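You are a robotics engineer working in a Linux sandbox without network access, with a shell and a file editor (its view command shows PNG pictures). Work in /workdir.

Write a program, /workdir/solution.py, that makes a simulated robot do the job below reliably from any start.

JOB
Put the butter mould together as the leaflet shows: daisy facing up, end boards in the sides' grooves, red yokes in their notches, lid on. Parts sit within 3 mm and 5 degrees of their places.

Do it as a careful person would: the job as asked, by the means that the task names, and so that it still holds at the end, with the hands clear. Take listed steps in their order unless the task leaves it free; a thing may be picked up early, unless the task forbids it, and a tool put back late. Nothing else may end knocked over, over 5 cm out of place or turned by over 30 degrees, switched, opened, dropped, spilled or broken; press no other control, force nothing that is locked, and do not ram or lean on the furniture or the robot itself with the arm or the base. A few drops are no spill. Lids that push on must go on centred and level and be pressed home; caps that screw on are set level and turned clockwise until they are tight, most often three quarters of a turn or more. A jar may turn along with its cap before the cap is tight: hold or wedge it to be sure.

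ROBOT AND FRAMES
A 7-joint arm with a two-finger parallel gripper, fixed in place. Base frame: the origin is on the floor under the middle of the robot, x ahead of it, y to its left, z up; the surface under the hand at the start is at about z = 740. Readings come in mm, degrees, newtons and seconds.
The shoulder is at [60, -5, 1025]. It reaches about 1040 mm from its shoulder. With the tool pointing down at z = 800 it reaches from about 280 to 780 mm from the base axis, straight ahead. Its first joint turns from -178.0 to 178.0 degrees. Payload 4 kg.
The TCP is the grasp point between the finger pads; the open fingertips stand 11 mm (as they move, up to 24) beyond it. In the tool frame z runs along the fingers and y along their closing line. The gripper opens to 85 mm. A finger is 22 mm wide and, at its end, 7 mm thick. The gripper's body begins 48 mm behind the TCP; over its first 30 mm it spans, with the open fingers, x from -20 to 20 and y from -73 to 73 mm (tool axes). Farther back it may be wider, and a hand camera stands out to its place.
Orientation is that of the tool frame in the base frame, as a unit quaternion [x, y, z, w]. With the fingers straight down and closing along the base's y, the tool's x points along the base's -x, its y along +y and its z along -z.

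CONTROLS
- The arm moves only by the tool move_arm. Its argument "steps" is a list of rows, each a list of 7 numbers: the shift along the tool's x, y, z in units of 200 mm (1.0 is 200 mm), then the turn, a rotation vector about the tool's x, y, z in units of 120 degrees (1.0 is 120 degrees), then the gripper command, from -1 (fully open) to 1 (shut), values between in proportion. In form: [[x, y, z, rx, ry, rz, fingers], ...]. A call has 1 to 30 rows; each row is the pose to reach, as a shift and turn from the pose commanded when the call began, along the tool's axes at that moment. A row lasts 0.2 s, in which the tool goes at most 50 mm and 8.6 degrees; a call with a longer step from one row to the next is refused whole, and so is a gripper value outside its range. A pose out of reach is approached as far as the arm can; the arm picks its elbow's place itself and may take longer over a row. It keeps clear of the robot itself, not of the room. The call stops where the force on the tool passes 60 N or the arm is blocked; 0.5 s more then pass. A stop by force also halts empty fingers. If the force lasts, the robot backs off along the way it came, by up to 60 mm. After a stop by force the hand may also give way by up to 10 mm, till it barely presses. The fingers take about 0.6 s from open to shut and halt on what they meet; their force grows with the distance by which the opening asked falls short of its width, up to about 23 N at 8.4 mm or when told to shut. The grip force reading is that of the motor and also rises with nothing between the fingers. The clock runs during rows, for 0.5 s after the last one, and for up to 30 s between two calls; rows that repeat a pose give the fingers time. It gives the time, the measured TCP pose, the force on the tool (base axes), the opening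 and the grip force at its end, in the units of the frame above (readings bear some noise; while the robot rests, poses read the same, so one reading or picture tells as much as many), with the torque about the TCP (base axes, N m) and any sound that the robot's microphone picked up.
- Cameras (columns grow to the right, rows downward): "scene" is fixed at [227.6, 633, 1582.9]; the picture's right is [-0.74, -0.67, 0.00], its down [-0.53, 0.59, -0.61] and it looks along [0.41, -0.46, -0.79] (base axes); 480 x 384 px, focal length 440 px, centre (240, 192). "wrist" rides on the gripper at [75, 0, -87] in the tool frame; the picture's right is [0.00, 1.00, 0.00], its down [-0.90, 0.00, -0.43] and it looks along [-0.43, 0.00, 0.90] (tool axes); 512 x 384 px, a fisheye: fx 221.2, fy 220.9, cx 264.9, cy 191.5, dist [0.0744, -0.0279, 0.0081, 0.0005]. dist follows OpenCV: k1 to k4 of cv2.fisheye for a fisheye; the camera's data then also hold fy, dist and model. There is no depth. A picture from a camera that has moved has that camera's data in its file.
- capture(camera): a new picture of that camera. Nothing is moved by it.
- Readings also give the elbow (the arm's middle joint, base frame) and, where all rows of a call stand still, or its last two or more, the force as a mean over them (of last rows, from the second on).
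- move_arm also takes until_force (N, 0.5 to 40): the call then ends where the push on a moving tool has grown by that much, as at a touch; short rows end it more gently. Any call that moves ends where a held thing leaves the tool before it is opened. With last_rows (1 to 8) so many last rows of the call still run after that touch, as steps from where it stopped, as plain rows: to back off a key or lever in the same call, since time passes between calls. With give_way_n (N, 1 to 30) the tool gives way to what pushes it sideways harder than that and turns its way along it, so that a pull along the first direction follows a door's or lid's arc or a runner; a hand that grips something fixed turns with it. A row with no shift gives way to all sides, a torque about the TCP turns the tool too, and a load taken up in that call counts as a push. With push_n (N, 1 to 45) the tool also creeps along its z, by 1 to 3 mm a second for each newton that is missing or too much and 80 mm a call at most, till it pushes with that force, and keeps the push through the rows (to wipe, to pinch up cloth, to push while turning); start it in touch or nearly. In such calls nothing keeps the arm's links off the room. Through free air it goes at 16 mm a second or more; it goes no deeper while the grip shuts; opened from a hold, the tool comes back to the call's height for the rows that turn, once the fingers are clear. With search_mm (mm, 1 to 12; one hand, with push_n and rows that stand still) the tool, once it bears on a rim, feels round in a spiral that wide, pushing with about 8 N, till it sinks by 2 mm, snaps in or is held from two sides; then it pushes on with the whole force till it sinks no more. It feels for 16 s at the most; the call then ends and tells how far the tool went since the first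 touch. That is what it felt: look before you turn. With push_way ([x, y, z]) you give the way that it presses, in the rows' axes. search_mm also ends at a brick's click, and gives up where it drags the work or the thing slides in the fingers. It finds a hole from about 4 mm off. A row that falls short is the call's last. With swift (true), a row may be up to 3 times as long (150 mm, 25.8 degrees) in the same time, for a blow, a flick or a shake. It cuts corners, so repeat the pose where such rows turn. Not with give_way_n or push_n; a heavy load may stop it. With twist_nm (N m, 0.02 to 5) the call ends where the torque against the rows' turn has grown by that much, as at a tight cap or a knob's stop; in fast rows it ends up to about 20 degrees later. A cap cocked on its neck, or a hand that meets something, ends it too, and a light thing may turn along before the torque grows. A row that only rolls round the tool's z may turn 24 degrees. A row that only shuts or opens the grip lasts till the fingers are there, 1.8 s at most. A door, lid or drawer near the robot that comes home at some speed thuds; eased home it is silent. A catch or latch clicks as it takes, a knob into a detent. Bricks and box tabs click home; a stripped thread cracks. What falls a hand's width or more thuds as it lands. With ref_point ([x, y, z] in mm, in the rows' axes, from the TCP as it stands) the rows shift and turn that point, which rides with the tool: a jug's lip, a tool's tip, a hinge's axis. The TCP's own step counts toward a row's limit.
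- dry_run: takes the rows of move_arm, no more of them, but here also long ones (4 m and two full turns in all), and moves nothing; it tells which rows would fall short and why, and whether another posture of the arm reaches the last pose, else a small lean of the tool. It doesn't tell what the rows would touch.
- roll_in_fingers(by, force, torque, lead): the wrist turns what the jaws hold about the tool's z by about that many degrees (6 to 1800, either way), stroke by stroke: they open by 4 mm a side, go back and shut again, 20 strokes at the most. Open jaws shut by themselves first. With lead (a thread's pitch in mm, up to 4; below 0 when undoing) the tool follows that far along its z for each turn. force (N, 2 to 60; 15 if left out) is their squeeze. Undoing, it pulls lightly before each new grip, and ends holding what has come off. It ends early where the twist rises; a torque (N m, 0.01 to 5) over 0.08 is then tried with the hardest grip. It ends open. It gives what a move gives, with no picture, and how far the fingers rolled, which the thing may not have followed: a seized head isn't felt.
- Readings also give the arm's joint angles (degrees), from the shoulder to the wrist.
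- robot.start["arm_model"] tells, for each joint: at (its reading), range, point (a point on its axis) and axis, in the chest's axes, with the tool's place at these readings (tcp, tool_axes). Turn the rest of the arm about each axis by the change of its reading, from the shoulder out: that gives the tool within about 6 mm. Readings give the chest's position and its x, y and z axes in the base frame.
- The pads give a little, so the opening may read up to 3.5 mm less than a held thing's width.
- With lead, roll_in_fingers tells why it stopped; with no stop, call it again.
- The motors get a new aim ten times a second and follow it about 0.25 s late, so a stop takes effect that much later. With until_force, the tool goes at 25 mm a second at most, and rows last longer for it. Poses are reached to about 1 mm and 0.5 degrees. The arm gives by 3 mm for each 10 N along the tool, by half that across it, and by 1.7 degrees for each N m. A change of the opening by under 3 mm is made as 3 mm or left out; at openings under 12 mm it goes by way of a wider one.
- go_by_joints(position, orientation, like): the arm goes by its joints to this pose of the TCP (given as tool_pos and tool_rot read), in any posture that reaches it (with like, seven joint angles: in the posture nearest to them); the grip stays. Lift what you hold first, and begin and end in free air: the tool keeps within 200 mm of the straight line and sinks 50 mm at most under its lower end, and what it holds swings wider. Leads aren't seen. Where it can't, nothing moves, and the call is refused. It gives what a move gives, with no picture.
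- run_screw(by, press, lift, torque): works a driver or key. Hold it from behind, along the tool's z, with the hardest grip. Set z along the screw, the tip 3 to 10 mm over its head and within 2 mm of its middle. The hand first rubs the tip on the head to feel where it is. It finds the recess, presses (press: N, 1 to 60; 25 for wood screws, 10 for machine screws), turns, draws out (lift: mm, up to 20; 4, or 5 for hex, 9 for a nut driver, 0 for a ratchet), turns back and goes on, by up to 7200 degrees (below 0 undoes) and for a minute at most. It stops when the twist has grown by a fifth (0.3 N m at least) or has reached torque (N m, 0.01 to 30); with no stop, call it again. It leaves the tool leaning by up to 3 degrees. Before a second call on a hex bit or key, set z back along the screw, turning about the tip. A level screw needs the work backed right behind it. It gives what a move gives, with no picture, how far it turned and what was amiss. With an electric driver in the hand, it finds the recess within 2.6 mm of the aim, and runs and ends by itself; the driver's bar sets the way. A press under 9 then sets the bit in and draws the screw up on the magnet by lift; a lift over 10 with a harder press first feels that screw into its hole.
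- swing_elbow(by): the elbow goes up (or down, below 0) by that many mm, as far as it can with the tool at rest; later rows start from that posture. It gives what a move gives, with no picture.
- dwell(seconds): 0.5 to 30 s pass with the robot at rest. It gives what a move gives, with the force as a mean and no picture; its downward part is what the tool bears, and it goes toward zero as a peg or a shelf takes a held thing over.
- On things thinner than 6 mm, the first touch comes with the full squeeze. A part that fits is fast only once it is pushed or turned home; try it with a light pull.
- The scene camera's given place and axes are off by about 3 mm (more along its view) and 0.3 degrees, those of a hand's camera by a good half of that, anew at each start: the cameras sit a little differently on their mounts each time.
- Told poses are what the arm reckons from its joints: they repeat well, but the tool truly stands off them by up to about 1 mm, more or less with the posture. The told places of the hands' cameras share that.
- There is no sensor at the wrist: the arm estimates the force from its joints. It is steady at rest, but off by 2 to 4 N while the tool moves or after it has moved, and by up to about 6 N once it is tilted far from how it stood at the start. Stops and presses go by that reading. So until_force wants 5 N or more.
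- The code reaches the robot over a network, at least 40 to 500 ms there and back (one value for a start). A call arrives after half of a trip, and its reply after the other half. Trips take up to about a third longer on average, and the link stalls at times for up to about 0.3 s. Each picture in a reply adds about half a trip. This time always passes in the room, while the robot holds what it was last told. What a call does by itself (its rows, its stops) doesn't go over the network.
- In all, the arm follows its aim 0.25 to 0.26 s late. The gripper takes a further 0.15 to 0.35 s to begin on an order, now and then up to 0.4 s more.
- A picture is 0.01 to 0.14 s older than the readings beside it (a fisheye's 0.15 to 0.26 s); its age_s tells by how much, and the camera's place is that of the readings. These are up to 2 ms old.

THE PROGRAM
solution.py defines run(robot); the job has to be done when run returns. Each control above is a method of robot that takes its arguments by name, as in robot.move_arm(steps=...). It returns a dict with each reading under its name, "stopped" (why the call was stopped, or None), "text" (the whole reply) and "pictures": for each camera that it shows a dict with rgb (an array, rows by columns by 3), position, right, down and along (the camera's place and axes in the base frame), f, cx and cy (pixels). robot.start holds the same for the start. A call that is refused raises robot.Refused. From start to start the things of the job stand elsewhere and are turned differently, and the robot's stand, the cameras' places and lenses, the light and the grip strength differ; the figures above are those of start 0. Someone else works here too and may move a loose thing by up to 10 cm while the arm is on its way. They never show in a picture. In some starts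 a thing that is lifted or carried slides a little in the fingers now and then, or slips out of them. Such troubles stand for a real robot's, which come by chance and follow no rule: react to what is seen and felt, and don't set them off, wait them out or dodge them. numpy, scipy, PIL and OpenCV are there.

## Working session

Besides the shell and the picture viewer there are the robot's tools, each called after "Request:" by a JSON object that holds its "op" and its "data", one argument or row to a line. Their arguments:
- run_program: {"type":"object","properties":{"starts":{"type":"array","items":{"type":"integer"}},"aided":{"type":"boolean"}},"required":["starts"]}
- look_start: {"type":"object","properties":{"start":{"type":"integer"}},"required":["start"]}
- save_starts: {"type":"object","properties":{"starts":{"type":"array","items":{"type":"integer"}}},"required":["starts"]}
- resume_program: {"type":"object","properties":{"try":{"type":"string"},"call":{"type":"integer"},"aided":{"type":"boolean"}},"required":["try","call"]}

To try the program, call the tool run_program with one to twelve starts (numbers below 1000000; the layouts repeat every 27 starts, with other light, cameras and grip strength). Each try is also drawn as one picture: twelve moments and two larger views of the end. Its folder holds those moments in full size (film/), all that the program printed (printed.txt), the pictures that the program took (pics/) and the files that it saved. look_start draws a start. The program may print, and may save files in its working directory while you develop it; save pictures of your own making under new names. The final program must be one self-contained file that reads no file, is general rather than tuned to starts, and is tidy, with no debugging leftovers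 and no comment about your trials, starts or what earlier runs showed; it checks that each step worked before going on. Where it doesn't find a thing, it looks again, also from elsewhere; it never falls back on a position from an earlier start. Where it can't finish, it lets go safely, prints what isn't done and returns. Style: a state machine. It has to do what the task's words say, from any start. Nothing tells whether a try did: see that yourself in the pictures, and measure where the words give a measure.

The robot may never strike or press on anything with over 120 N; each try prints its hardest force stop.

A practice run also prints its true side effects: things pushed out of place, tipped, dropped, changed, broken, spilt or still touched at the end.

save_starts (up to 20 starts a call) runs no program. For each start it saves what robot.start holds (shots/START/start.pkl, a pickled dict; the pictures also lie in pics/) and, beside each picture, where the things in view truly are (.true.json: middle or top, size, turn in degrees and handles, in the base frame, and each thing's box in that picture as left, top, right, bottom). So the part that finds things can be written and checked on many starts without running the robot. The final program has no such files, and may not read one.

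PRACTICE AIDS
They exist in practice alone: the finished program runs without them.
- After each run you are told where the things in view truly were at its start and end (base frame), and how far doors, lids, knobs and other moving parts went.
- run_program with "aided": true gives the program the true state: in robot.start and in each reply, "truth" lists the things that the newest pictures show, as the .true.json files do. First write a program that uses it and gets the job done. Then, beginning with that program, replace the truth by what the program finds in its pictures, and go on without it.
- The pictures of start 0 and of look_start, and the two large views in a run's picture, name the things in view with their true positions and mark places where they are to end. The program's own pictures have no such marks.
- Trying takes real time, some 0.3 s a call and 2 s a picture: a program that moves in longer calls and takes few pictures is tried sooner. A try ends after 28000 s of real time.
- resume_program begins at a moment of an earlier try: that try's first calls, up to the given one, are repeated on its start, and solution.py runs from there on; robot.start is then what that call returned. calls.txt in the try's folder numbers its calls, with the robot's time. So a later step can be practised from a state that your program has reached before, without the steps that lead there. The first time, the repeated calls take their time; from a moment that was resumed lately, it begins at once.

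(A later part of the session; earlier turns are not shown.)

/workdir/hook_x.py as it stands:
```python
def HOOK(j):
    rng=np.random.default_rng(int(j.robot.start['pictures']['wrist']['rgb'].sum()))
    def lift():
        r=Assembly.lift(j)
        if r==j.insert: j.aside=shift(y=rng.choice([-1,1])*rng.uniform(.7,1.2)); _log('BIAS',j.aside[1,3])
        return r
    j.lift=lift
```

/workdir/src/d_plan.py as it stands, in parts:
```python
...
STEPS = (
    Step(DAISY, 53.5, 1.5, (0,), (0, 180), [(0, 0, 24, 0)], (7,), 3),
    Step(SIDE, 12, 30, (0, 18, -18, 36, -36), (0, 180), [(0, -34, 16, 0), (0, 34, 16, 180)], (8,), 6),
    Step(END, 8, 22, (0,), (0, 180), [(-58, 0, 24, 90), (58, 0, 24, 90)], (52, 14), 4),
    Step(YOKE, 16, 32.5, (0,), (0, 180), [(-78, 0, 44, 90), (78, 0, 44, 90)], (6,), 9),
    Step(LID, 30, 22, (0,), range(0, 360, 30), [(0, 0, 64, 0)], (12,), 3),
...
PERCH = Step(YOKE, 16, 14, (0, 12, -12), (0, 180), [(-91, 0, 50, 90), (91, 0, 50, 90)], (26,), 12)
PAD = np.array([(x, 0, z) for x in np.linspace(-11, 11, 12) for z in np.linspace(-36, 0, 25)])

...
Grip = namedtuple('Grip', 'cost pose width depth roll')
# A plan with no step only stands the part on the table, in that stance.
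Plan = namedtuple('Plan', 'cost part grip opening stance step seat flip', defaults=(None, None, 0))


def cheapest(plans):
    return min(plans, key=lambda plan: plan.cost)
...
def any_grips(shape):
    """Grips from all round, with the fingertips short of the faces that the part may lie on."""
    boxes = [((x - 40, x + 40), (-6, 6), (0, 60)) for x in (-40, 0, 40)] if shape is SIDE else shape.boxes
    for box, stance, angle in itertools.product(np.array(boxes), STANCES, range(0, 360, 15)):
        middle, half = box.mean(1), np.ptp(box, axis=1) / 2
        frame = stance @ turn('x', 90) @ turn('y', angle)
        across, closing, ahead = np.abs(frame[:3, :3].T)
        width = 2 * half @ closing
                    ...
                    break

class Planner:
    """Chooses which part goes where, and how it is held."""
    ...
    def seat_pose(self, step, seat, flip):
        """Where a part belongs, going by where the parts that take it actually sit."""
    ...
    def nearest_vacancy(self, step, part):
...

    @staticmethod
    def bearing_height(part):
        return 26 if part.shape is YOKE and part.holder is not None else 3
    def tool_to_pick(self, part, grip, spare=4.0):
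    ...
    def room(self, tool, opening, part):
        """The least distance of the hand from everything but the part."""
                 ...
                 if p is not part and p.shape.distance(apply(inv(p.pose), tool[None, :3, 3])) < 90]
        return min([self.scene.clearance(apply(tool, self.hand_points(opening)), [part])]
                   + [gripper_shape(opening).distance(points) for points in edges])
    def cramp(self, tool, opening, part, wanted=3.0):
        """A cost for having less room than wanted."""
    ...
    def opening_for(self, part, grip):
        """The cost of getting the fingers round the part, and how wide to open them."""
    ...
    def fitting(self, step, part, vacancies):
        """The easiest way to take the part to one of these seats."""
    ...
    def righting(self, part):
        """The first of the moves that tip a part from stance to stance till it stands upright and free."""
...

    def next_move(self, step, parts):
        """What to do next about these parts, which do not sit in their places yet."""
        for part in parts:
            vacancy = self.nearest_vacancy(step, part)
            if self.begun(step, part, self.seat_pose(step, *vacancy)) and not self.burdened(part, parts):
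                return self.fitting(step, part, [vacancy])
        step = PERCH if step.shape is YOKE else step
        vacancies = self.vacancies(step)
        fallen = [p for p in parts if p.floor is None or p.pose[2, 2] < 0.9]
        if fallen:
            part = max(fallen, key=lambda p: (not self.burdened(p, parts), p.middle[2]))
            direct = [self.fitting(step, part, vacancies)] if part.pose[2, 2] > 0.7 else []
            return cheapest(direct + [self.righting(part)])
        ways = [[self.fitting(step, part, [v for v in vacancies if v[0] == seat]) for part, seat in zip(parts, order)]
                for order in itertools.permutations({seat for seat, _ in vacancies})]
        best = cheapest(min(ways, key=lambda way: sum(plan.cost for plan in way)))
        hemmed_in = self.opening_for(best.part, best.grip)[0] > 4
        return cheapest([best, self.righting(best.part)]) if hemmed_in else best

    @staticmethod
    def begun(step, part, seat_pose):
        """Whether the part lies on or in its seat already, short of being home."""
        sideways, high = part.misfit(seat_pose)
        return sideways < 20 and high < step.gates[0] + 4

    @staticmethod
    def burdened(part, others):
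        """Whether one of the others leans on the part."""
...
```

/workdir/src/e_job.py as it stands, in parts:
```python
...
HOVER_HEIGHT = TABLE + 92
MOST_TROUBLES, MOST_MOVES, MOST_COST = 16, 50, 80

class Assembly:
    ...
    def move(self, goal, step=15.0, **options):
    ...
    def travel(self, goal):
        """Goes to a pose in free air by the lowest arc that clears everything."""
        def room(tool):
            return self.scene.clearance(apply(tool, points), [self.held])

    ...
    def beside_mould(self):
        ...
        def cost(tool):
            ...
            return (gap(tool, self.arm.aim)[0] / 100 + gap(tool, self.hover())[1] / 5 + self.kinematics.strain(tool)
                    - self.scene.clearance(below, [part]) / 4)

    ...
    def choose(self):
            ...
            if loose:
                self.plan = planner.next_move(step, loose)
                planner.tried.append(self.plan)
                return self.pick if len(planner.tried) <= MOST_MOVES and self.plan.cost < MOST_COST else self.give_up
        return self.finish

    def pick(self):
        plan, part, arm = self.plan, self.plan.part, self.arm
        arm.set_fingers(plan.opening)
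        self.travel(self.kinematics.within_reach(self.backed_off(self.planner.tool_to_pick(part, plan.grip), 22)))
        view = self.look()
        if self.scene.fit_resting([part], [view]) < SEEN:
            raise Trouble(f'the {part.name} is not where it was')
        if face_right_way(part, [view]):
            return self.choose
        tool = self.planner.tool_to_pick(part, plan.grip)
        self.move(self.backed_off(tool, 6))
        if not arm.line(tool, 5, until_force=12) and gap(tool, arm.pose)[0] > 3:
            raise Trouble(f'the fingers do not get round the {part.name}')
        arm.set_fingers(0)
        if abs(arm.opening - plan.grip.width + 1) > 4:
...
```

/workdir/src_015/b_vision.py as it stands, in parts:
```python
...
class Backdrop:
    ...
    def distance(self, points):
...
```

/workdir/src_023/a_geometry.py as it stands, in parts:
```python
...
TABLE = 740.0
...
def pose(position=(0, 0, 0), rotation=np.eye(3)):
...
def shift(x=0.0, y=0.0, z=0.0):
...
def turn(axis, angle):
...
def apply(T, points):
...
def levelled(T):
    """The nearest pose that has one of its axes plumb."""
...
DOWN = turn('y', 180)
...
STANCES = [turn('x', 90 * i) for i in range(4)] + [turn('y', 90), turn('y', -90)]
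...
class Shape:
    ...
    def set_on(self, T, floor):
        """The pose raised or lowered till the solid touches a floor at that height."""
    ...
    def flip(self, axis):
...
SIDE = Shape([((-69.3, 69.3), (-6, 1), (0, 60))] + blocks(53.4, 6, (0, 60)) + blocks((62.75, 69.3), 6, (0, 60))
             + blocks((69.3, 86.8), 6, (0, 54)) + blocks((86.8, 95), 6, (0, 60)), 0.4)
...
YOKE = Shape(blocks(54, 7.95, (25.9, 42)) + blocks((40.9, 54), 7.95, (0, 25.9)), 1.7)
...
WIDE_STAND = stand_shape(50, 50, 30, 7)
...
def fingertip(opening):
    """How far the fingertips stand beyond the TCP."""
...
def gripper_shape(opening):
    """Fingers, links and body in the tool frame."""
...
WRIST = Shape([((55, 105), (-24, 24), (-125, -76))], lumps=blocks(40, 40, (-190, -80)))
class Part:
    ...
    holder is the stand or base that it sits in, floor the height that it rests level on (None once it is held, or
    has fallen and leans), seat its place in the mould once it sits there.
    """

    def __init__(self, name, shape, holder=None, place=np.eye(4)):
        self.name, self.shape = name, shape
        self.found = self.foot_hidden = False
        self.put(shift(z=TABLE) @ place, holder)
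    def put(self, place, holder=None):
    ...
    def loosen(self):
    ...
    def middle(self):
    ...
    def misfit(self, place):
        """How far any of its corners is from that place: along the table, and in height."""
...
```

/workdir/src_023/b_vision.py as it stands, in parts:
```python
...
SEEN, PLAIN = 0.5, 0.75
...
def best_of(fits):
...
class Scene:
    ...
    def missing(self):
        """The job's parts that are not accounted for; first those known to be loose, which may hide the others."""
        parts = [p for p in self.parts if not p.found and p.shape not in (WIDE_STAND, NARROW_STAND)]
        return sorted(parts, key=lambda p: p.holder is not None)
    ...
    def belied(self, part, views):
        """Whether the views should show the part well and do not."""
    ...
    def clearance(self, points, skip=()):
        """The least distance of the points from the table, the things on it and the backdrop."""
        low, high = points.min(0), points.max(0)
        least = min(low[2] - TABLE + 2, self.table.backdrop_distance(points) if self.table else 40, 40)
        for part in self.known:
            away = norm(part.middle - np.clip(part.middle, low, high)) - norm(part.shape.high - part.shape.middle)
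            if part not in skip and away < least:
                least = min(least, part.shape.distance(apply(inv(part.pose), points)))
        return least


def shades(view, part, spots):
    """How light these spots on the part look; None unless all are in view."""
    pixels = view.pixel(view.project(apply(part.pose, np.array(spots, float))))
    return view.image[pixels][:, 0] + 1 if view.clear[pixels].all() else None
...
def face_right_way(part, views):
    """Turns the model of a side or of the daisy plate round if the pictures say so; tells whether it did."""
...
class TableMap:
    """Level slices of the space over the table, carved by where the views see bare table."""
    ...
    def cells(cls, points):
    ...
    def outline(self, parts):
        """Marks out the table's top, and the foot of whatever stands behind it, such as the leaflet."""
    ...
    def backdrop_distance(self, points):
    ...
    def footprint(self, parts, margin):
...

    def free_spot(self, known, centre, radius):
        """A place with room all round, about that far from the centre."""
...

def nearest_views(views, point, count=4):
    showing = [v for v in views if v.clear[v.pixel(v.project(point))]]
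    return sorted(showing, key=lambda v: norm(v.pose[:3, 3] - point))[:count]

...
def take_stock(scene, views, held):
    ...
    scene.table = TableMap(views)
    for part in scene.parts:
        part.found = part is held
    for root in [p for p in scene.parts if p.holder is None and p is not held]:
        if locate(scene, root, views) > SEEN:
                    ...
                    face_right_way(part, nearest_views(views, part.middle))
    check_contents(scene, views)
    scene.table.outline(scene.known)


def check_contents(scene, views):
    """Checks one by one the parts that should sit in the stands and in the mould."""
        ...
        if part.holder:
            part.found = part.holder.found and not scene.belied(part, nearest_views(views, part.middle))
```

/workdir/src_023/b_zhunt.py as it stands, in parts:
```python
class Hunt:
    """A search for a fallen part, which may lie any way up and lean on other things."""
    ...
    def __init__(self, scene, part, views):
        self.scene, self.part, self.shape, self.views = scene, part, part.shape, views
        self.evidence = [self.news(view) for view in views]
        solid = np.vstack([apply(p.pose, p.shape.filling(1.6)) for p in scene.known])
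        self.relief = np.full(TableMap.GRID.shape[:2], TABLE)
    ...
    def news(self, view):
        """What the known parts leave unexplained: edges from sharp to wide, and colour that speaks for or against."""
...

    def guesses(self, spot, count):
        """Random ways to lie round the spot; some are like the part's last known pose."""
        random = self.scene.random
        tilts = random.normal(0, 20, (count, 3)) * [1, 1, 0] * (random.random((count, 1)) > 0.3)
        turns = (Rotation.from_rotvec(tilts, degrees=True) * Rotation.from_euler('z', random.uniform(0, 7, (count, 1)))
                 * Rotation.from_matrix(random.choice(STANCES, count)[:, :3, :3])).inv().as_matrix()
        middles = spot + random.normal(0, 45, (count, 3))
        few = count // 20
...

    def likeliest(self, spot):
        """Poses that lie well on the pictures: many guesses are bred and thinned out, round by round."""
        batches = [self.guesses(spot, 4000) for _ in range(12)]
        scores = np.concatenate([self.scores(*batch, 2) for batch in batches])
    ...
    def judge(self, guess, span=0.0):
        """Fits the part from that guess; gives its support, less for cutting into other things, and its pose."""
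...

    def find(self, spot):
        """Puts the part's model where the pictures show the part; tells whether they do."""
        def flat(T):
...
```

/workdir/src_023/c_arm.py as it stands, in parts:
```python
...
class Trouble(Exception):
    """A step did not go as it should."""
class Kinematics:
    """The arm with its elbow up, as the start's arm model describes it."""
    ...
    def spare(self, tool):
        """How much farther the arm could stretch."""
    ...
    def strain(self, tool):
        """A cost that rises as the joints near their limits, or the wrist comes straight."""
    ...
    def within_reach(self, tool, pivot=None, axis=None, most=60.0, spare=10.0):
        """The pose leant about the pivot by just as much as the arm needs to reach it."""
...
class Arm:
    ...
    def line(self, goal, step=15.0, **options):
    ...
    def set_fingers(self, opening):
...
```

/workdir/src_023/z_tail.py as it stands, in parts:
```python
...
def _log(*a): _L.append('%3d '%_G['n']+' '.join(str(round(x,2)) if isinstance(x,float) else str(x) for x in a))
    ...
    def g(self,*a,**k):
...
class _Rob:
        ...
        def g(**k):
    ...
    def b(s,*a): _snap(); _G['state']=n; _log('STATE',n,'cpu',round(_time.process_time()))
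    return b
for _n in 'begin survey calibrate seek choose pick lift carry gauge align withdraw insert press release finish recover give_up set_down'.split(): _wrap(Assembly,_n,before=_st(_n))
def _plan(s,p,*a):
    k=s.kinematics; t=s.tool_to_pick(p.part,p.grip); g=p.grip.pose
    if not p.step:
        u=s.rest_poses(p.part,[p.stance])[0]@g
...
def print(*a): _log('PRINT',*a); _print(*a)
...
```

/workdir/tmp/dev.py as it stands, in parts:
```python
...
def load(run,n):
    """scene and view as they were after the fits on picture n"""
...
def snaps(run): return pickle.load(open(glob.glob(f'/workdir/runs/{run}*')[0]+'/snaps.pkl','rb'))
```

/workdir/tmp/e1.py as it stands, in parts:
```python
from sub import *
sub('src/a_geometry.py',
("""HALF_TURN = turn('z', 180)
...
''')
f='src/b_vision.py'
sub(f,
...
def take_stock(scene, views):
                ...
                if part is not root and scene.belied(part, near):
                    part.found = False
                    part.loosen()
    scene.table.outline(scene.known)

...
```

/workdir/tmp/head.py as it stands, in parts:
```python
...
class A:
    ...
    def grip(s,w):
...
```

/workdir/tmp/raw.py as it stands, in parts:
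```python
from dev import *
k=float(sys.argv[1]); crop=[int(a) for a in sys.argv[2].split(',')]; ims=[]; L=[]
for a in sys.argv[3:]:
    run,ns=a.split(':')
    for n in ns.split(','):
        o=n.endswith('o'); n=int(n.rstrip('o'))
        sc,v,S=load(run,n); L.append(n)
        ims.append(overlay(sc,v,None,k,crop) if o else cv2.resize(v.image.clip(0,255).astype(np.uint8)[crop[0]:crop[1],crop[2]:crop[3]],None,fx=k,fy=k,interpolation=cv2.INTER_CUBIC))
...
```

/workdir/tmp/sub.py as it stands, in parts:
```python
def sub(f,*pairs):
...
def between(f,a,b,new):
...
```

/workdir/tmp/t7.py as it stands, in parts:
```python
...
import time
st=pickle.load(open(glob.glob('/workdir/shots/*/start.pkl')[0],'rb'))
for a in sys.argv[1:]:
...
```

```bash
cd /workdir; sed -i "s/\.replace('The butter mould is assembled.','OK')/.replace('The butter mould is assembled.','OK').replace(' has slipped out of the fingers',' OUT')/; s/{name}:miss{w\[2\]}@/{name[0]}m@/" ev; ./ev
```

```text
025_start0 side:c5@67 sm@82 sm@87 withdraw@87 "DROP end board 0.25"@133 "carry: the end board OUT"@136 HUNT end board False "seek: not to be seen: end board"@168 HUNT end board False "seek: not to be seen: end board"@200 HUNT end board False "seek: not to be seen: end board"@232 HUNT end board False "seek: not to be seen: end board"@264 HUNT end board False "seek: not to be seen: end board"@296 HUNT end board False "seek: not to be seen: end board"@328 HUNT end board False "seek: not to be seen: end board"@360 HUNT end board False "seek: not to be seen: end board"@392 HUNT end board False "seek: not to be seen: end board"@424 HUNT end board False "seek: not to be seen: end board"@456 HUNT end board False HUNT end board False "seek: not to be seen: end board"@496 HUNT end board False "seek: not to be seen: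 end board"@528 HUNT end board False "seek: not to be seen: end board"@560 HUNT end board False worst 0.7
025_start10 "DROP end board 0.76"@120 "carry: the end board OUT"@123 belied side True 0.32 HUNT end board False HUNT side False 0.24 "seek: not to be seen: end board, side"@155 belied side True 0.32 HUNT end board False HUNT side False 0.24 "seek: not to be seen: end board, side"@188 belied side True 0.29 HUNT end board False HUNT side False 0.22 "seek: not to be seen: end board, side"@221 belied side True 0.33 HUNT end board False HUNT side False 0.25 "seek: not to be seen: end board, side"@254 belied side True 0.3 HUNT end board False HUNT side False 0.23 "seek: not to be seen: end board, side"@287 belied side True 0.31 HUNT end board False HUNT side False 0.25 "seek: not to be seen: end board, side"@320 belied side True 0.31 HUNT end board False HUNT side False 0.22 "seek: not to be seen: end board, side"@353 belied side True 0.33 HUNT end board False HUNT side False 0.24 "seek: not to be seen: e worst 1.1
025_start15 "DROP side 0.78"@56 "carry: the side OUT"@59 HUNT side True 0.84 side:c9@110 ym@208 yokeP:c9@217 yoke:c5@237 "pick: the lid is not where it was"@256 "DROP lid 0.13"@288 "carry: the lid OUT"@291 HUNT lid True 0.87 "OK"@346 worst 1.3
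025_start17 side:slid2.4@76 "DROP end board 0.66"@117 "carry: the end board OUT"@120 HUNT end board True endTIP:c7@152 set_down@160 "DROP yoke 0.85"@242 "carry: the yoke OUT"@245 HUNT yoke True 0.82 yokeTIP:c8@277 set_down@284 ym@323 "OK"@353 worst 1.0
025_start19 "DROP side 0.48"@56 "carry: the side OUT"@59 HUNT side True 0.9 sideTIP:c23@92 set_down@99 sideTIP:c7@109 "pick: the arm stopped short (None)"@112 sideTIP:c7@138 set_down@146 withdraw@231 "DROP yoke 0.12"@258 "carry: the yoke OUT"@261 HUNT yoke True 0.85 "OK"@385 worst 1.1
025_start25 daisy:slid4.6@39 side:c10@49 "DROP side 0.35"@58 "carry: the side OUT"@61 HUNT side True 0.78 side:c27@114 side:slid-1.3@125 sm@131 withdraw@131 end:slid3.3@181 "DROP lid 0.39"@273 "carry: the lid OUT"@276 HUNT lid True 0.9 "OK"@329 worst 1.2
025_start5 side:slid1.6@60 sm@81 "DROP end board 0.86"@99 "carry: the end board OUT"@102 belied side True 0.31 HUNT end board True belied side True 0.31 HUNT side True 0.86 endTIP:c63@147 "pick: the fingers do not get round the end board"@152 endTIP:c58@176 "pick: the fingers do not get round the end board"@181 endTIP:c62@205 "pick: the fingers do not get round the end board"@210 endTIP:c63@235 "pick: the fingers do not get round the end board"@240 endTIP:c63@264 "pick: the fingers do not get round the end board"@269 endTIP:c65@293 "pick: the fingers do not get round the end board"@298 endTIP:c63@322 "pick: the fingers do not get round the end board"@327 endTIP:c71@351 "pick: the fingers do not get round the end board"@356 endTIP:c69@381 "pick: the fingers do not get round the end board"@386 endTIP:c66@410 "pick: the fingers do not get round the end board"@415 endTIP:c69@440 "pick: the fingers do n worst 0.8
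025_start8 side:c5@70 "DROP side 0.2"@79 "carry: the side OUT"@82 HUNT side False -1.07 HUNT side False -0.92 HUNT side False -1.12 HUNT side False -1.3 "seek: not to be seen: side"@134 HUNT side False -1.01 HUNT side False -0.91 HUNT side False -1.11 HUNT side False -1.31 "seek: not to be seen: side"@187 HUNT side False -1.02 HUNT side False -0.94 HUNT side False -1.12 HUNT side False -1.29 "seek: not to be seen: side"@240 HUNT side False -1.01 HUNT side False -0.91 HUNT side False -1.14 HUNT side False -1.35 "seek: not to be seen: side"@293 HUNT side False -1.04 HUNT side False -0.92 HUNT side False -1.11 HUNT side False -1.33 "seek: not to be seen: side"@346 HUNT side False -1.03 HUNT side False -0.93 HUNT side False -1.14 HUNT side False -1.32 "seek: not to be seen: side"@399 HUNT side False -1.01 HUNT side False -0.95 HUNT side False -1.12 HUNT side False -1.36 "seek: not to be seen: side"@452 worst 0.6
```

```bash
cd /workdir; sed -i 's/\[:900\]/[:450]/' ev
for d in runs/01[79]* runs/02[0-4]*; do [ -f $d/log.txt ] && awk -v d=${d#runs/} '/PLAN/{n=$3; k=0} /STATE lift/{a=last} /DROP/{k=1} / \. move/{last=$0} /slipped out/&&!k{gsub(/ +/," ",a);gsub(/ +/," ",last); sub(/F \[.*/,"",a); sub(/F \[.*\]/,"",last); print d,n,a,"->",last}' $d/log.txt; done | cut -c1-190; cd tmp; python3 raw.py 1 0,384,70,445 025_start0:162,164,166,168 025_start8:108,110,112,114 025_start10:149,151,153,155
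```

```text
017_start14 daisy  36 . move 1 100.1 [514.1, -222.8, 762.1]  ->  38 . move 18 105.6 [605.1, 36.2, 852.8]  stopped in row 15: the held thing left the tool; the commanded pose is now the measu
020_start2 lid 441 . move 1 983.0 [777.6, -309.1, 787.4]  -> 443 . move 30 988.9 [689.5, -100.0, 894.2]  stopped in row 16: the held thing left the tool; the commanded pose is now the measur
022_start4 lid 253 . move 1 437.8 [654.7, -278.0, 785.7]  -> 255 . move 29 443.3 [661.0, -94.3, 892.2]  stopped in row 15: the held thing left the tool; the commanded pose is now the measure
022_start4 lid 294 . move 1 546.3 [659.3, -142.3, 786.0]  -> 296 . move 22 550.2 [659.4, -135.0, 892.6]  stopped in row 7: the held thing left the tool; the commanded pose is now the measure
023_start16 yoke 175 . move 1 349.3 [550.6, 145.7, 780.5]  -> 177 . move 22 355.1 [630.5, 115.1, 885.8]  stopped in row 14: the held thing left the tool; the commanded pose is now the measur
023_start21 side  74 . move 1 151.7 [686.4, 334.7, 802.1]  ->  76 . move 30 154.4 [685.9, 334.5, 877.4]  stopped in row 4: the held thing left the tool; the commanded pose is now the measure
023_start21 yoke 184 . move 1 361.4 [431.6, 349.5, 779.5]  -> 186 . move 21 366.1 [563.6, 241.8, 885.1]  stopped in row 13: the held thing left the tool; the commanded pose is now the measur
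023_start26 side  73 . move 1 151.7 [731.2, 415.6, 803.5]  ->  75 . move 30 159.5 [750.7, 265.2, 904.8]  stopped in row 25: the held thing left the tool; the commanded pose is now the measur
```

View /workdir/tmp/o.png

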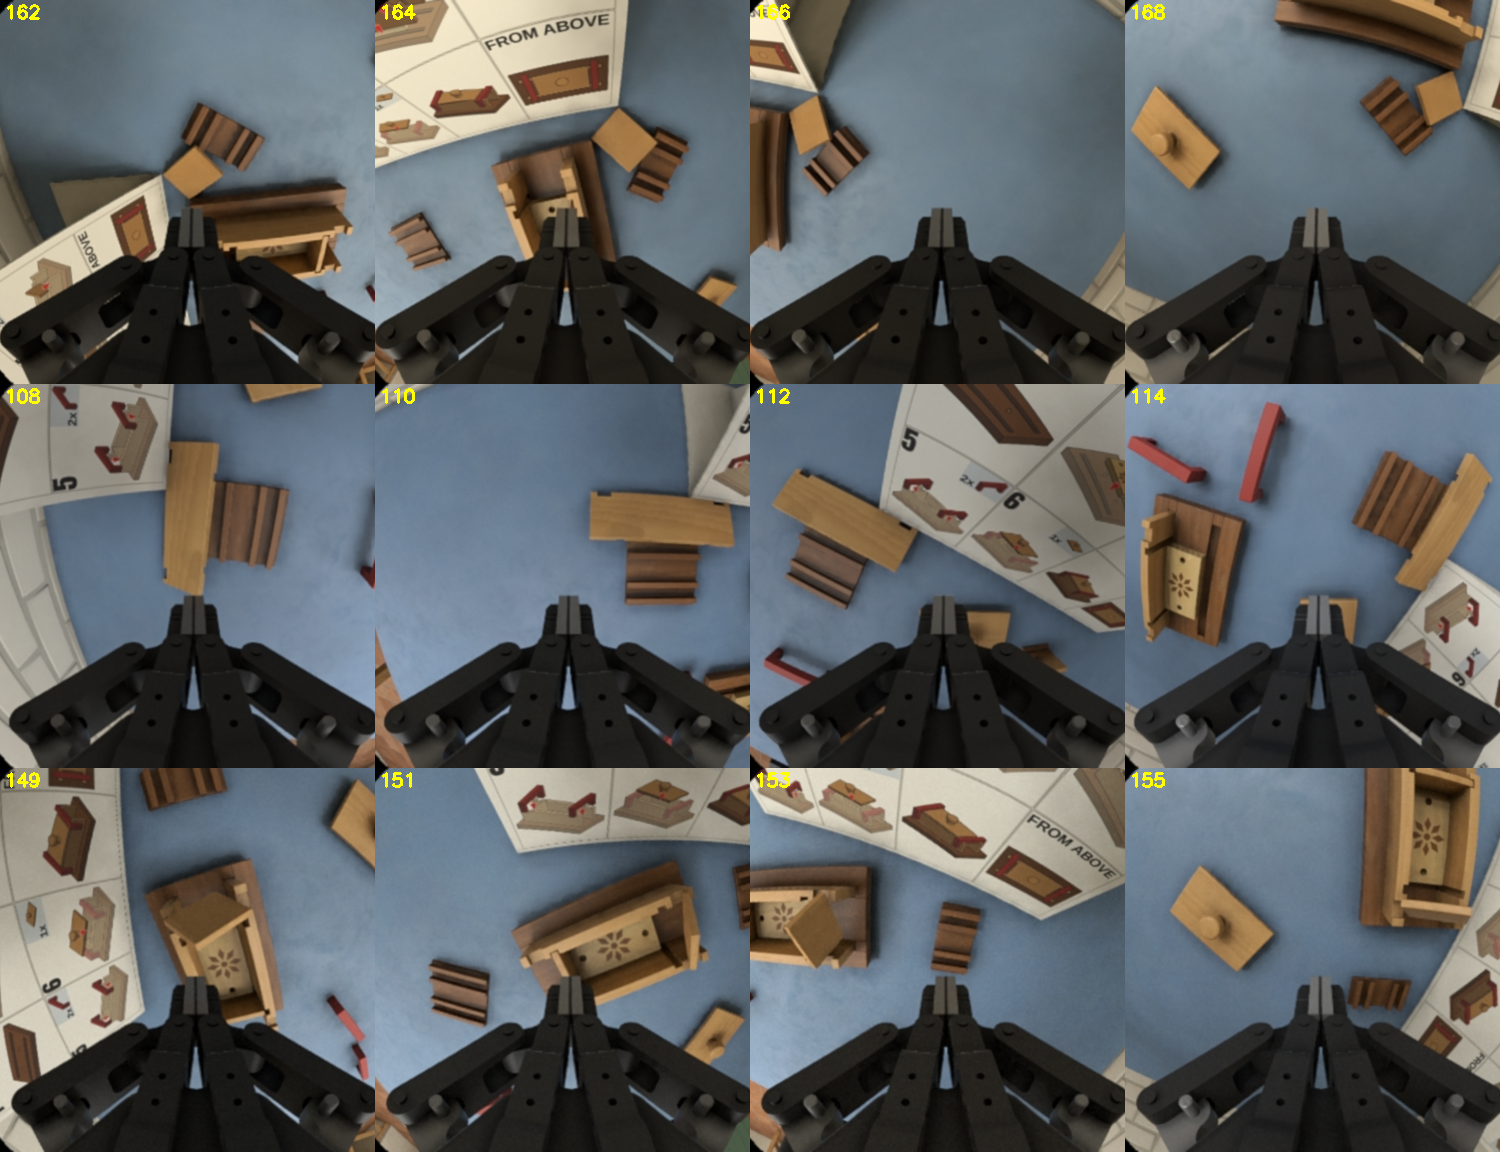

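```bash
cd /workdir/tmp && cat > e.py <<'E'
from sub import *
sub('src/b_vision.py',('''        """The least distance of the points from the table, the things on it and the backdrop."""
        low, high = points.min(0), points.max(0)
        least = min(low[2] - TABLE + 2, self.table.backdrop_distance(points) if self.table else 40, 40)
''','''        """The least distance of the points from the table and the known things on it."""
        low, high = points.min(0), points.max(0)
        least = min(low[2] - TABLE + 2, 40)
'''),('''                least = min(least, part.shape.distance(apply(inv(part.pose), points)))
        return least
''','''                least = min(least, part.shape.distance(apply(inv(part.pose), points)))
        return least

    def leeway(self, points, skip=()):
        """The same as clearance, with the backdrop counted in."""
        return min(self.clearance(points, skip), self.table.backdrop_distance(points) if self.table else np.inf)
'''))
sub('src/d_plan.py',("self.scene.clearance(apply(tool, self.hand_points","self.scene.leeway(apply(tool, self.hand_points"))
sub('src/e_job.py',("self.scene.clearance(apply(tool, points)","self.scene.leeway(apply(tool, points)"),("self.scene.clearance(below","self.scene.leeway(below"))
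sub('src/b_vision.py',("    check_contents(scene, views)\n    scene.table.outline(scene.known)\n","    check_contents(scene, views)\n"),
("""part.holder.found and not scene.belied(part, nearest_views(views, part.middle))
""","""part.holder.found and not scene.belied(part, nearest_views(views, part.middle))
    scene.table.outline(scene.known)
"""))
E
python3 e.py; cat > t6.py <<'E'
from dev import *
import time
st=pickle.load(open(glob.glob('/workdir/shots/*/start.pkl')[0],'rb')); ims=[]
for a in sys.argv[2:]:
    run,n=a.split(':'); n=int(n); A=snaps(run); ns=[k for k in A if n-8<k<=n and A[k]['state']=='seek']; sv=[k for k in A if k<n and A[k]['state']=='survey'][-10:]
    V=[load(run,k)[1] for k in ns]; W=[load(run,k)[1] for k in sv]+V; tb=TableMap(W)
    for seed in range(int(sys.argv[1])):
        sc,_,S=load(run,n); sc.table=tb; tb.outline(sc.known); sc.random=np.random.default_rng(seed)
        spot=np.r_[sc.missing[0].middle[:2],TABLE+20]; t=time.time()
        def go(part):
            h=Hunt(sc,part,V); L=[]; j=h.judge
            h.judge=lambda *a:(L.append(j(*a)),L[-1])[1]
            r=h.find(spot); b=best_of(L); m=apply(b.pose,part.shape.middle)
            tr=min([t for k in ns for t in A[k]['truth'] if part.name[:3] in t['name'] and 'stand' not in t['name']],key=lambda t:norm(t['centre']-m))
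            print(run,seed,part.name,r,round(b.support,2),m-tr['centre'],'tilt',tr['tilt'],round(np.degrees(np.arccos(min(1,b.pose[2,2])))),round(time.time()-t),flush=True); return r
        while any(go(p) for p in sc.missing): check_contents(sc,W)
        if not sc.missing: pickle.dump((run,n,sv+ns,[(p.pose,p.floor,p.seat,p.found) for p in sc.parts]),open(f'/workdir/data/case_{run}_{n}.pkl','wb'))
E
python3 t6.py 2 025_start0:168 025_start8:114 & python3 t6.py 2 025_start10:155; wait
```

```text
025_start10 0 end board False 0.52 [143.96 -58.41 -53.98] tilt 40 29 15
025_start0 0 end board True 0.85 [-0.78  0.55  0.76] tilt 90 90 16
025_start0 1 end board True 0.87 [-0.72  0.51  0.81] tilt 90 90 16
025_start10 0 side False 0.27 [ 140.16 -133.25    0.43] tilt 0 23 35
025_start10 1 end board False 0.53 [144.16 -57.67 -54.37] tilt 40 30 15
025_start8 0 side True 0.88 [0.17 0.37 0.9 ] tilt 109 109 22
025_start10 1 side False 0.3 [ 142.85 -127.79   -2.94] tilt 0 14 35
025_start8 1 side True 0.88 [0.17 0.39 0.9 ] tilt 109 109 19
```

```bash
cd /workdir/tmp && cat > e.py <<'E'
from sub import *
sub('src/a_geometry.py',("self.found = self.foot_hidden = False","self.found = self.doubted = self.foot_hidden = False"),
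('''has fallen and leans), seat its place in the mould once it sits there.
''','''has fallen and leans), seat its place in the mould once it sits there. A doubted part is taken to be in its
    holder, though the pictures do not bear that out.
'''))
between('src/b_vision.py','''    for part in scene.parts:
        if part.holder:''','    scene.table.outline','''    for part in scene.parts:
        part.doubted = bool(part.found and part.holder and scene.belied(part, nearest_views(views, part.middle)))
''')
sub('src/b_vision.py',("if not p.found and p.shape not in","if (p.doubted or not p.found) and p.shape not in"))
sub('src/b_zhunt.py',
('''        self.evidence = [self.news(view) for view in views]
''','''        part.found = False
        self.evidence = [self.news(view) for view in views]
'''),
('''    def guesses(self, spot, count):''','''    def guesses(self, spot, scatter, count):'''),
('''        tilts = random.normal(0, 20, (count, 3)) * [1, 1, 0] * (random.random((count, 1)) > 0.3)
''','''        tilts = random.normal(0, 1, (count, 3)) * [1, 1, 0] * random.choice([0, 15, 30], (count, 1))
'''),("random.normal(0, 45, (count, 3))","random.normal(0, scatter, (count, 3))"),
("def likeliest(self, spot):","def likeliest(self, spot, scatter):"),
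("[self.guesses(spot, 4000) for _ in range(12)]","[self.guesses(spot, scatter, 4000) for _ in range(10)]"),
)
between('src/b_zhunt.py','''    def find(self, spot):''',None,'''    def flat(self, T):
        return self.shape.set_on(levelled(T), TABLE)

    def best_fit(self, guesses):
        flips = [np.eye(4)] + [self.shape.flip(axis) for axis in 'xyz']
        best = best_of(self.judge(T @ flip) for T in guesses + [self.flat(T) for T in guesses[:4]] for flip in flips)
        for _ in range(3):
            starts = best.pose, self.flat(best.pose)
            best = best_of([best] + [self.judge(T @ flip, 4) for T in starts for flip in flips])
        return best

    def find(self, spot):
        """Puts the part's model where the pictures show the part; tells whether they do."""
        part, last = self.part, self.part.pose
        best = self.best_fit([last])
        for scatter in (45, 18):
            part.pose = last
            if best.support < PLAIN:
                best = best_of([best, self.best_fit(self.likeliest(spot, scatter))])
        seen = best.support > SEEN + 0.1
        part.pose, part.found = last, seen or part.doubted
        if seen:
            part.put(best.pose)
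            if max(part.misfit(self.flat(best.pose))) < 2:
                part.put(self.flat(best.pose))
            else:
                part.loosen()
            face_right_way(part, self.views)
        return seen


''')
sub('src/d_plan.py',
('''    boxes = [((x - 40, x + 40), (-6, 6), (0, 60)) for x in (-40, 0, 40)] if shape is SIDE else shape.boxes
    for box, stance, angle in itertools.product(np.array(boxes), STANCES, range(0, 360, 15)):
        middle, half = box.mean(1), np.ptp(box, axis=1) / 2
        frame = stance @ turn('x', 90) @ turn('y', angle)
''','''    boxes = [np.c_[shape.low, shape.high]] if shape is SIDE else shape.boxes
    for box, stance, angle, share in itertools.product(boxes, STANCES, range(0, 360, 15), (0, 0.4, -0.4, 0.8, -0.8)):
        frame = stance @ turn('x', 90) @ turn('y', angle)
        half = np.ptp(box, axis=1) / 2
        aside = share * half * (np.arange(3) == np.abs(frame[:3, 0] * half).argmax())
        middle, half = box.mean(1) + aside, half - np.abs(aside) + 4 * (aside != 0)
'''))
between('src/d_plan.py','''    def next_move(self, step, parts):''','''    @staticmethod
    def begun''','''    def next_move(self, step, parts):
        """What to do next about these parts, which do not sit in their places yet; what leans on them goes first."""
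        plan = self.easiest(step, parts)
        for other in self.scene.known:
            if self.leans_on(other, plan.part):
                return self.righting(other)
        return plan

    def easiest(self, step, parts):
        for part in parts:
            vacancy = self.nearest_vacancy(step, part)
            if self.begun(step, part, self.seat_pose(step, *vacancy)):
                return self.fitting(step, part, [vacancy])
        step = PERCH if step.shape is YOKE else step
        vacancies = self.vacancies(step)
        fallen = [p for p in parts if p.floor is None or p.pose[2, 2] < 0.9]
        if fallen:
            part = max(fallen, key=lambda p: p.middle[2])
            direct = [self.fitting(step, part, vacancies)] if part.pose[2, 2] > 0.7 else []
            return cheapest(direct + [self.righting(part)])
        ways = [[self.fitting(step, part, [v for v in vacancies if v[0] == seat]) for part, seat in zip(parts, order)]
                for order in itertools.permutations({seat for seat, _ in vacancies})]
        best = cheapest(min(ways, key=lambda way: sum(plan.cost for plan in way)))
        hemmed_in = self.opening_for(best.part, best.grip)[0] > 4
        return cheapest([best, self.righting(best.part)]) if hemmed_in else best

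''')
between('src/d_plan.py','''    def burdened(part, others):''',None,'''    def leans_on(other, part):
        return (other.floor is None and other.pose[2, 2] < part.pose[2, 2]
                and part.shape.distance(apply(inv(part.pose) @ other.pose, other.shape.points)) < 2)


''')
E
python3 e.py; sed -i 's/        spot=np.r_\[sc.missing/        for p in sc.parts: p.found|=p.holder is not None\n        check_contents(sc,W); spot=np.r_[sc.missing/' t6.py;  python3 t6.py 3 025_start10:155 & (./../lg 025_start5 125 147 | grep 'HUNT\|PLAN'); wait
```

```text
134 HUNT end board True 0.79 None [665.1 189.1 769. ] up [-0. -1. 0.] ERR [-0.1 -1. -0.1] tilt 90 est 89.4
134 HUNT side True 0.86 None [573.6 231.3 786.8] up [-0. 0.2 1. ] ERR [ 0.4 -0.1 0.9] tilt 12 est 11.8
134 PLAN side [573.6 231.3 786.8] (0, 34, 16, 180) cost 0.0 lean 0 x 0 open 28.0 roll 0.0 0.0 j7 -36 -25
147 PLAN end board TIP [665.1 189.1 769. ] up [-0. -1. 0.] -> [ 0. -1. -0.] [ 535. -277.5 759.3] cost 62.53 w 63.8 d 6.0 tilts [1.1 0. ] [ 1. 60. 69.] [ -0. 45. -60.]
025_start10 0 end board True 0.84 [0.06 0.1  0.41] tilt 40 40 24
025_start10 1 end board True 0.84 [0.06 0.09 0.41] tilt 40 40 22
025_start10 2 end board True 0.84 [-0.    0.16  0.36] tilt 40 40 21
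```

```bash
cd /workdir/tmp && cat > e.py <<'E'
from sub import *
between('src/d_plan.py','def any_grips(shape):','class Planner','''def any_grips(shape):
    """Grips from all round, with the fingertips short of the faces that the part may lie on."""
    boxes = [np.c_[shape.low, shape.high]] if shape is SIDE else shape.boxes
    for box, stance, angle, offset in itertools.product(boxes, STANCES, range(0, 360, 15), range(-78, 79, 26)):
        half = np.ptp(box, axis=1) / 2
        frame = stance @ turn('x', 90) @ turn('y', angle)
        across, closing, ahead = np.abs(frame[:3, :3].T)
        frame[(across * half).argmax(), 3] = offset
        width = 2 * half @ closing
        if width > 81 or (np.abs(frame[:3, 3]) > half).any():
            continue
        to_faces = half - frame[:3, 3] * np.sign(frame[:3, 2]) - 11 * across - 1.5
        for advance in np.arange(min(8, *(to_faces[ahead > 0.1] / ahead[ahead > 0.1])), -45, -2):
            on_part = PAD[(np.abs(apply(frame @ shift(z=advance), PAD)) < half).all(1)]
            if len(on_part) >= 20 and on_part[:, 2].min() > -32:
                tool = pose(box.mean(1)) @ frame @ shift(z=advance - fingertip(width))
                hand, load = gripper_shape(width + 7), apply(inv(tool), shape.points)
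                if min(shape.distance(apply(tool, hand.skin)), hand.distance(load), WRIST.distance(load) - 5) > 1:
                    cost = 60 / len(on_part) + norm(box.mean(1) + frame[:3, 3] - shape.middle) / 40
                    yield Grip(cost, tool, width, -on_part[:, 2].min(), 0)
                    break


''')
E
python3 e.py; cat > t10.py <<'E'
from dev import *
import time
st=pickle.load(open(glob.glob('/workdir/shots/*/start.pkl')[0],'rb'))
def case(a):
    run,n=a.split(':'); n=int(n); sc,_,S=load(run,n); A=snaps(run); f=f'/workdir/data/case_{run}_{n}.pkl'
    ks=[k for k in A if k<n and A[k]['state']=='survey'][-10:]
    if glob.glob(f):
        _,_,ks,P=pickle.load(open(f,'rb'))
        for p,x in zip(sc.parts,P): p.pose,p.floor,p.seat,p.found=x
    sc.table=TableMap([load(run,k)[1] for k in ks]); sc.table.outline(sc.known)
    return sc,Planner(sc,Kinematics(st))
if __name__=='__main__':
  for a in sys.argv[1:]:
    sc,pl=case(a)
    step=[s for s in STEPS if any(p.shape is s.shape and p.seat is None for p in sc.parts)][0]
    t=time.time(); p=pl.next_move(step,[q for q in sc.parts if q.shape is step.shape and q.seat is None]); g=p.grip.pose; T=pl.tool_to_pick(p.part,p.grip)
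    print(a,p.part.name,round(p.cost,1),p.step and p.step.seats[p.seat],'w',p.grip.width,g[:3,3],T[:3,2],'room',round(pl.room(T,p.opening,p.part),1),'spare',round(pl.kinematics.spare(T)),p.stance[:3,3],'t',round(time.time()-t,1))
E
python3 t10.py 025_start0:168 025_start8:114 & python3 t10.py 025_start10:155 025_start5:150; wait
```

```text
025_start10:155 end board 0.0 (58, 0, 24, 90) w 8 [ 0.   -0.   46.38] [ 0.62 -0.14 -0.77] room 12.6 spare 235 [0. 0. 0.] t 4.1
025_start5:150 end board 15.2 None w 51.0 [-26.   -18.22  25.5 ] [ 0.02 -0.01 -1.  ] room 2.9 spare 76 [0. 0. 0.] t 4.1
025_start0:168 end board 15.0 None w 50.99999999999999 [ 30.12 -17.39  25.5 ] [ 0.57  0.42 -0.71] room 4.3 spare 209 [0. 0. 0.] t 3.8
025_start8:114 side 252.3 None w 60.0 [-61.43 -16.57  30.  ] [-0.21  0.71 -0.67] room 2.3 spare -107 [0. 0. 0.] t 11.3
```

```bash
cd /workdir/tmp && cat > e.py <<'E'
from sub import *
between('src/b_vision.py','''    def free_spot(self''','''

def nearest_views''','''    def openness(self, known):
        """Per cell: how far it is from the known parts and from the table's rim."""
        return cv2.distanceTransform(np.uint8(self.top & ~self.footprint(known, 1)), cv2.DIST_L2, 5) * self.CELL

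    def free_spot(self, known, centre, radius):
        """A place with room all round, about that far from the centre."""
        away = (self.GRID - centre)[..., :2]
        detour = 0.5 * np.abs(norm(away, axis=2) - radius) + 0.02 * np.abs(away[..., 1])
        score = np.minimum(self.openness(known), 150) - detour
        return self.GRID[np.unravel_index(score.argmax(), score.shape)]
''')
sub('src/d_plan.py',('''defaults=(None, None, 0))
''','''defaults=(None, None, 0))
# The shut fingertips start over the part in that pose of the tool, press on it and draw it that way.
Drag = namedtuple('Drag', 'cost part tool way')
'''),
('''    def next_move(self, step, parts):''','''    def dragging(self, part):
        """A way to draw a thing that is hemmed in or out of reach into the open."""
        def way_cost(way):
            tightest = min(scene.leeway(body + way * t, group) for t in np.linspace(0.1, 1, 10))
            too_far = max(norm((part.middle + way - kinematics.shoulder)[:2]) - 620, 0)
            shut_in = 50 - openness[TableMap.cells(body + way)].clip(0, 50).mean()
            return 20 * max(-tightest, 0) + too_far / 10 + shut_in / 5 + norm(way) / 50

        def touch_cost(tool):
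            along = [kinematics.within_reach(pose(way * t) @ tool) for t in np.linspace(0, 1, 5)]
            return (max(self.cramp(T, 0, None) + kinematics.strain(T) for T in along) + 10 * (1 + tool[2, 2])
                    + norm((apply(tool, tip) - part.middle)[:2]) / 20)

        scene, kinematics = self.scene, self.kinematics
        group, body, tip = scene.group(part), apply(part.pose, part.shape.core), np.array([0, 0, fingertip(0)])
        openness = scene.table.openness([p for p in scene.known if p not in group])
        way = min((turn('z', a)[:3, 0] * r for a in range(0, 360, 10) for r in (40, 80, 120, 160)), key=way_cost)
        spots = [p + [0, 0, 11] for p in body[::len(body) // 60 + 1]]
        tools = [kinematics.within_reach(pose(spot + tip) @ turn('z', yaw) @ DOWN, spot, spare=20)
                 for spot in spots for yaw in range(0, 360, 45)]
        return cheapest(Drag(touch_cost(tool) + way_cost(way), part, tool, way) for tool in tools)

    def next_move(self, step, parts):'''),
('''        plan = self.easiest(step, parts)
        for other in self.scene.known:
            if self.leans_on(other, plan.part):
                return self.righting(other)
        return plan
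''','''        plan = self.easiest(step, parts)
        burdens = [p for p in self.scene.known if self.leans_on(p, plan.part)]
        if burdens:
            plan = self.righting(burdens[0])
        if plan.cost < MOST_COST:
            return plan
        seat_cost = plan.step and self.seat_cost(plan.step, self.seat_pose(*plan[-3:]), plan.grip.pose)
        return self.dragging(self.scene.base if plan.step and seat_cost > plan.cost / 3 else plan.part)
'''),
('''PAD = np''','''MOST_COST = 50
PAD = np'''))
sub('src/d_plan.py',('''        return cheapest(Drag(touch_cost(tool) + way_cost(way), part, tool, way) for tool in tools)
''','''        tool = min(tools, key=touch_cost)
        return Drag(touch_cost(tool) + way_cost(way), part, tool, way)
'''))
sub('src/e_job.py',("MOST_TROUBLES, MOST_MOVES, MOST_COST = 16, 50, 80","MOST_TROUBLES, MOST_MOVES = 16, 50"),
('''                self.plan = planner.next_move(step, loose)
                planner.tried.append(self.plan)
                return self.pick if len(planner.tried) <= MOST_MOVES and self.plan.cost < MOST_COST else self.give_up
        return self.finish
''','''                self.plan = planner.next_move(step, loose)
                if len(planner.tried) >= MOST_MOVES or self.plan.cost > MOST_COST:
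                    return self.give_up
                return self.drag if isinstance(self.plan, Drag) else self.pick
        return self.finish

    def drag(self):
        """Draws a thing along the table under the fingertips; it then has to be found anew."""
        (_, part, tool, way), arm = self.plan, self.arm
        arm.set_fingers(0)
        self.travel(tool @ shift(z=-25))
        self.move(tool, 8)
        if not arm.line(shift(z=-25) @ tool, 2.5, touching=True, until_force=7):
            start = arm.pose
            arm.line(pose(way) @ start, 6, touching=True, push_n=9, push_way=(-start[2, :3]).tolist())
            for member in self.scene.group(part):
                member.pose = shift(*(arm.pose - start)[:2, 3]) @ member.pose
        raise Trouble(f'the {part.name} could not be worked on where it lay')
'''),
('''        arm.set_fingers(plan.opening)
        self.travel(''','''        self.planner.tried.append(plan)
        arm.set_fingers(plan.opening)
        self.travel('''))
sub('src/z_tail.py',('''def _plan(s,p,*a):
''','''def _plan(s,p,*a):
    if isinstance(p,Drag): return _log('PLAN',p.part.name,'DRAG',p.part.middle,p.way,p.tool[:3,3],p.tool[:3,2],'cost',float(p.cost))
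'''),("'begin survey","'drag begin survey"))
sub('tmp/t10.py',('''; g=p.grip.pose; T=''','''
    if isinstance(p,Drag): print(a,p.part.name,p.part.middle,p.cost,p.way,p.tool[:3,3],p.tool[:3,2],time.time()-t); continue
    g=p.grip.pose; T='''))
sub('ev',('"TIP" if "TIP" in l else ""','"TIP" if "TIP" in l else "DRAG" if "DRAG" in l else ""'))
E
python3 e.py; python3 t10.py 025_start8:114; cat > ../mkresume <<'E'
#!/usr/bin/env python3
# ./mkresume RUN N : build a dev solution that starts (state recover) from the program state at picture N
import sys,pickle,glob,os
S=pickle.load(open(glob.glob(f'/workdir/runs/{sys.argv[1]}')[0]+'/snaps.pkl','rb'))[int(sys.argv[2])]
P=[(T.tolist(),bool(f or h is not None),None if fl is None else float(fl),s,h) for T,f,fl,s,h in zip(S['poses'],S['found'],S['floor'],S['seat'],S['holder'])]
open('/workdir/hook_x.py','w').write(f'''def HOOK(j):
    sc=j.scene; sc.mount=np.array({S['mount'].tolist()}); j.calibrated=True; j.troubles=MOST_TROUBLES-6; j.arm.fingers=1.0
    for p,(T,f,fl,s,h) in zip(sc.parts,{P}): p.pose,p.found,p.floor,p.seat,p.holder=np.array(T),f,fl,s,None if h is None else sc.parts[h]
''')
os.system('/workdir/build.sh hook_x.py')
E
chmod +x ../mkresume; cd ..; ./lg 025_start8 82 90 1 | cut -c1-60; ./mkresume 025_start8 88
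```

```text
025_start8:114 side [828.17 188.39 755.9 ] 5.781432813428365 [-157.57  -27.78    0.  ] [798.99 183.56 801.27] [ 0.17  0.04 -0.98] 17.38660717010498
 82 . move 1 200.1 [781.0, 169.1, 903.5] F [0.4, -0.2, 0.2] 
 82 PRINT carry: the side has slipped out of the fingers
 82 STATE recover cpu 27
 83 . move 3 201.5 [781.0, 169.1, 903.5] F [0.3, -0.2, 0.2] 
 84 . move 3 202.9 [781.6, 169.6, 933.3] F [0.4, -0.1, 0.7] 
 85 . move 28 209.5 [413.7, -187.6, 1001.1] F [0.8, -1.2, -1
 85 STATE begin cpu 27
 86 . go_b 0 211.9 [413.2, -187.9, 1000.0] F [1.7, -0.1, -0.
 86 STATE survey cpu 27
 87 . move 6 214.0 [426.8, -159.5, 1000.5] F [1.5, -1.0, -0.
 89 . move 11 217.6 [459.1, 25.2, 999.8] F [0.9, 0.2, -1.4] 
```

```bash
cd /workdir; ./lg 025_start8 106 114 | grep stand; grep -h 'rest .* stand' runs/025_start{15,17,19,25}/log.txt | awk '$1>60 && $6<0.7' | head
```

```text
106 rest wide stand 1 0.75 [761.5 186.1 738.9] -89.77
106 rest wide stand 1 0.76 [761.5 186.1 738.9] -89.77
106 rest wide stand 1 0.24 [814.6 185.9 740.5] -91.55
106 rest wide stand 1 0.41 [783.3 186.1 739. ] -89.79
106 rest wide stand 1 0.16 [807.5 175.3 739.3] -107.73
106 rest narrow stand 3 0.75 [ 740.5 -178.8 738.9] -60.58
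114 rest wide stand 1 0.74 [761. 185.5 739.5] -89.75
114 rest wide stand 1 0.73 [761. 185.5 739.4] -89.75
114 rest wide stand 1 0.18 [808.2 185.3 739.4] 179.05
114 rest wide stand 1 0.36 [782.8 185.6 739.5] -89.74
114 rest wide stand 1 0.09 [806.7 176. 740. ] -105.44
114 rest narrow stand 3 0.76 [ 740.5 -178.8 738.9] -60.57
 84   rest wide stand 2 0.65 [633.2 511.6 739.6] 74.69
 84   rest wide stand 2 0.65 [633.2 511.6 739.6] 74.69
 84   rest wide stand 2 0.26 [630.9 503.4 739.5] 74.67
 84   rest wide stand 2 0.31 [635.  518.1 739.4] 74.58
 84   rest wide stand 2 0.03 [626.4 486.2 739.2] 74.79
 92   rest wide stand 2 0.65 [633.4 510.9 740. ] 74.64
 92   rest wide stand 2 0.65 [633.4 510.9 740. ] 74.64
 92   rest wide stand 2 0.15 [631.3 503.1 740. ] 74.59
 92   rest wide stand 2 0.09 [635.5 518.4 740. ] 74.54
 92   rest wide stand 2 -0.16 [624.6 479.4 739.9] 74.39
```

```bash
cd /workdir/tmp; cat > t.py <<'E'
from t10 import *
sc,pl=case('025_start8:114'); print([(p.name,p.found) for p in sc.parts][:4]); p=sc.parts[2] if sc.parts[2].seat is None else sc.parts[3]
b=apply(p.pose,p.shape.core); print([round(sc.leeway(b+[-16*k,0,0],[p]),1) for k in range(11)], sc.clearance(apply(sc.parts[1].settled,WIDE_STAND.core),[sc.parts[1]]))
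E
python3 t.py
```

```text
[('base', True), ('wide stand', False), ('side', True), ('side', np.True_)]
[np.float64(6.3), np.float64(6.3), np.float64(6.3), np.float64(6.3), np.float64(6.3), np.float64(6.3), np.float64(6.3), np.float64(6.3), np.float64(6.3), np.float64(6.3), np.float64(6.3)] 3.9445369869548585
```

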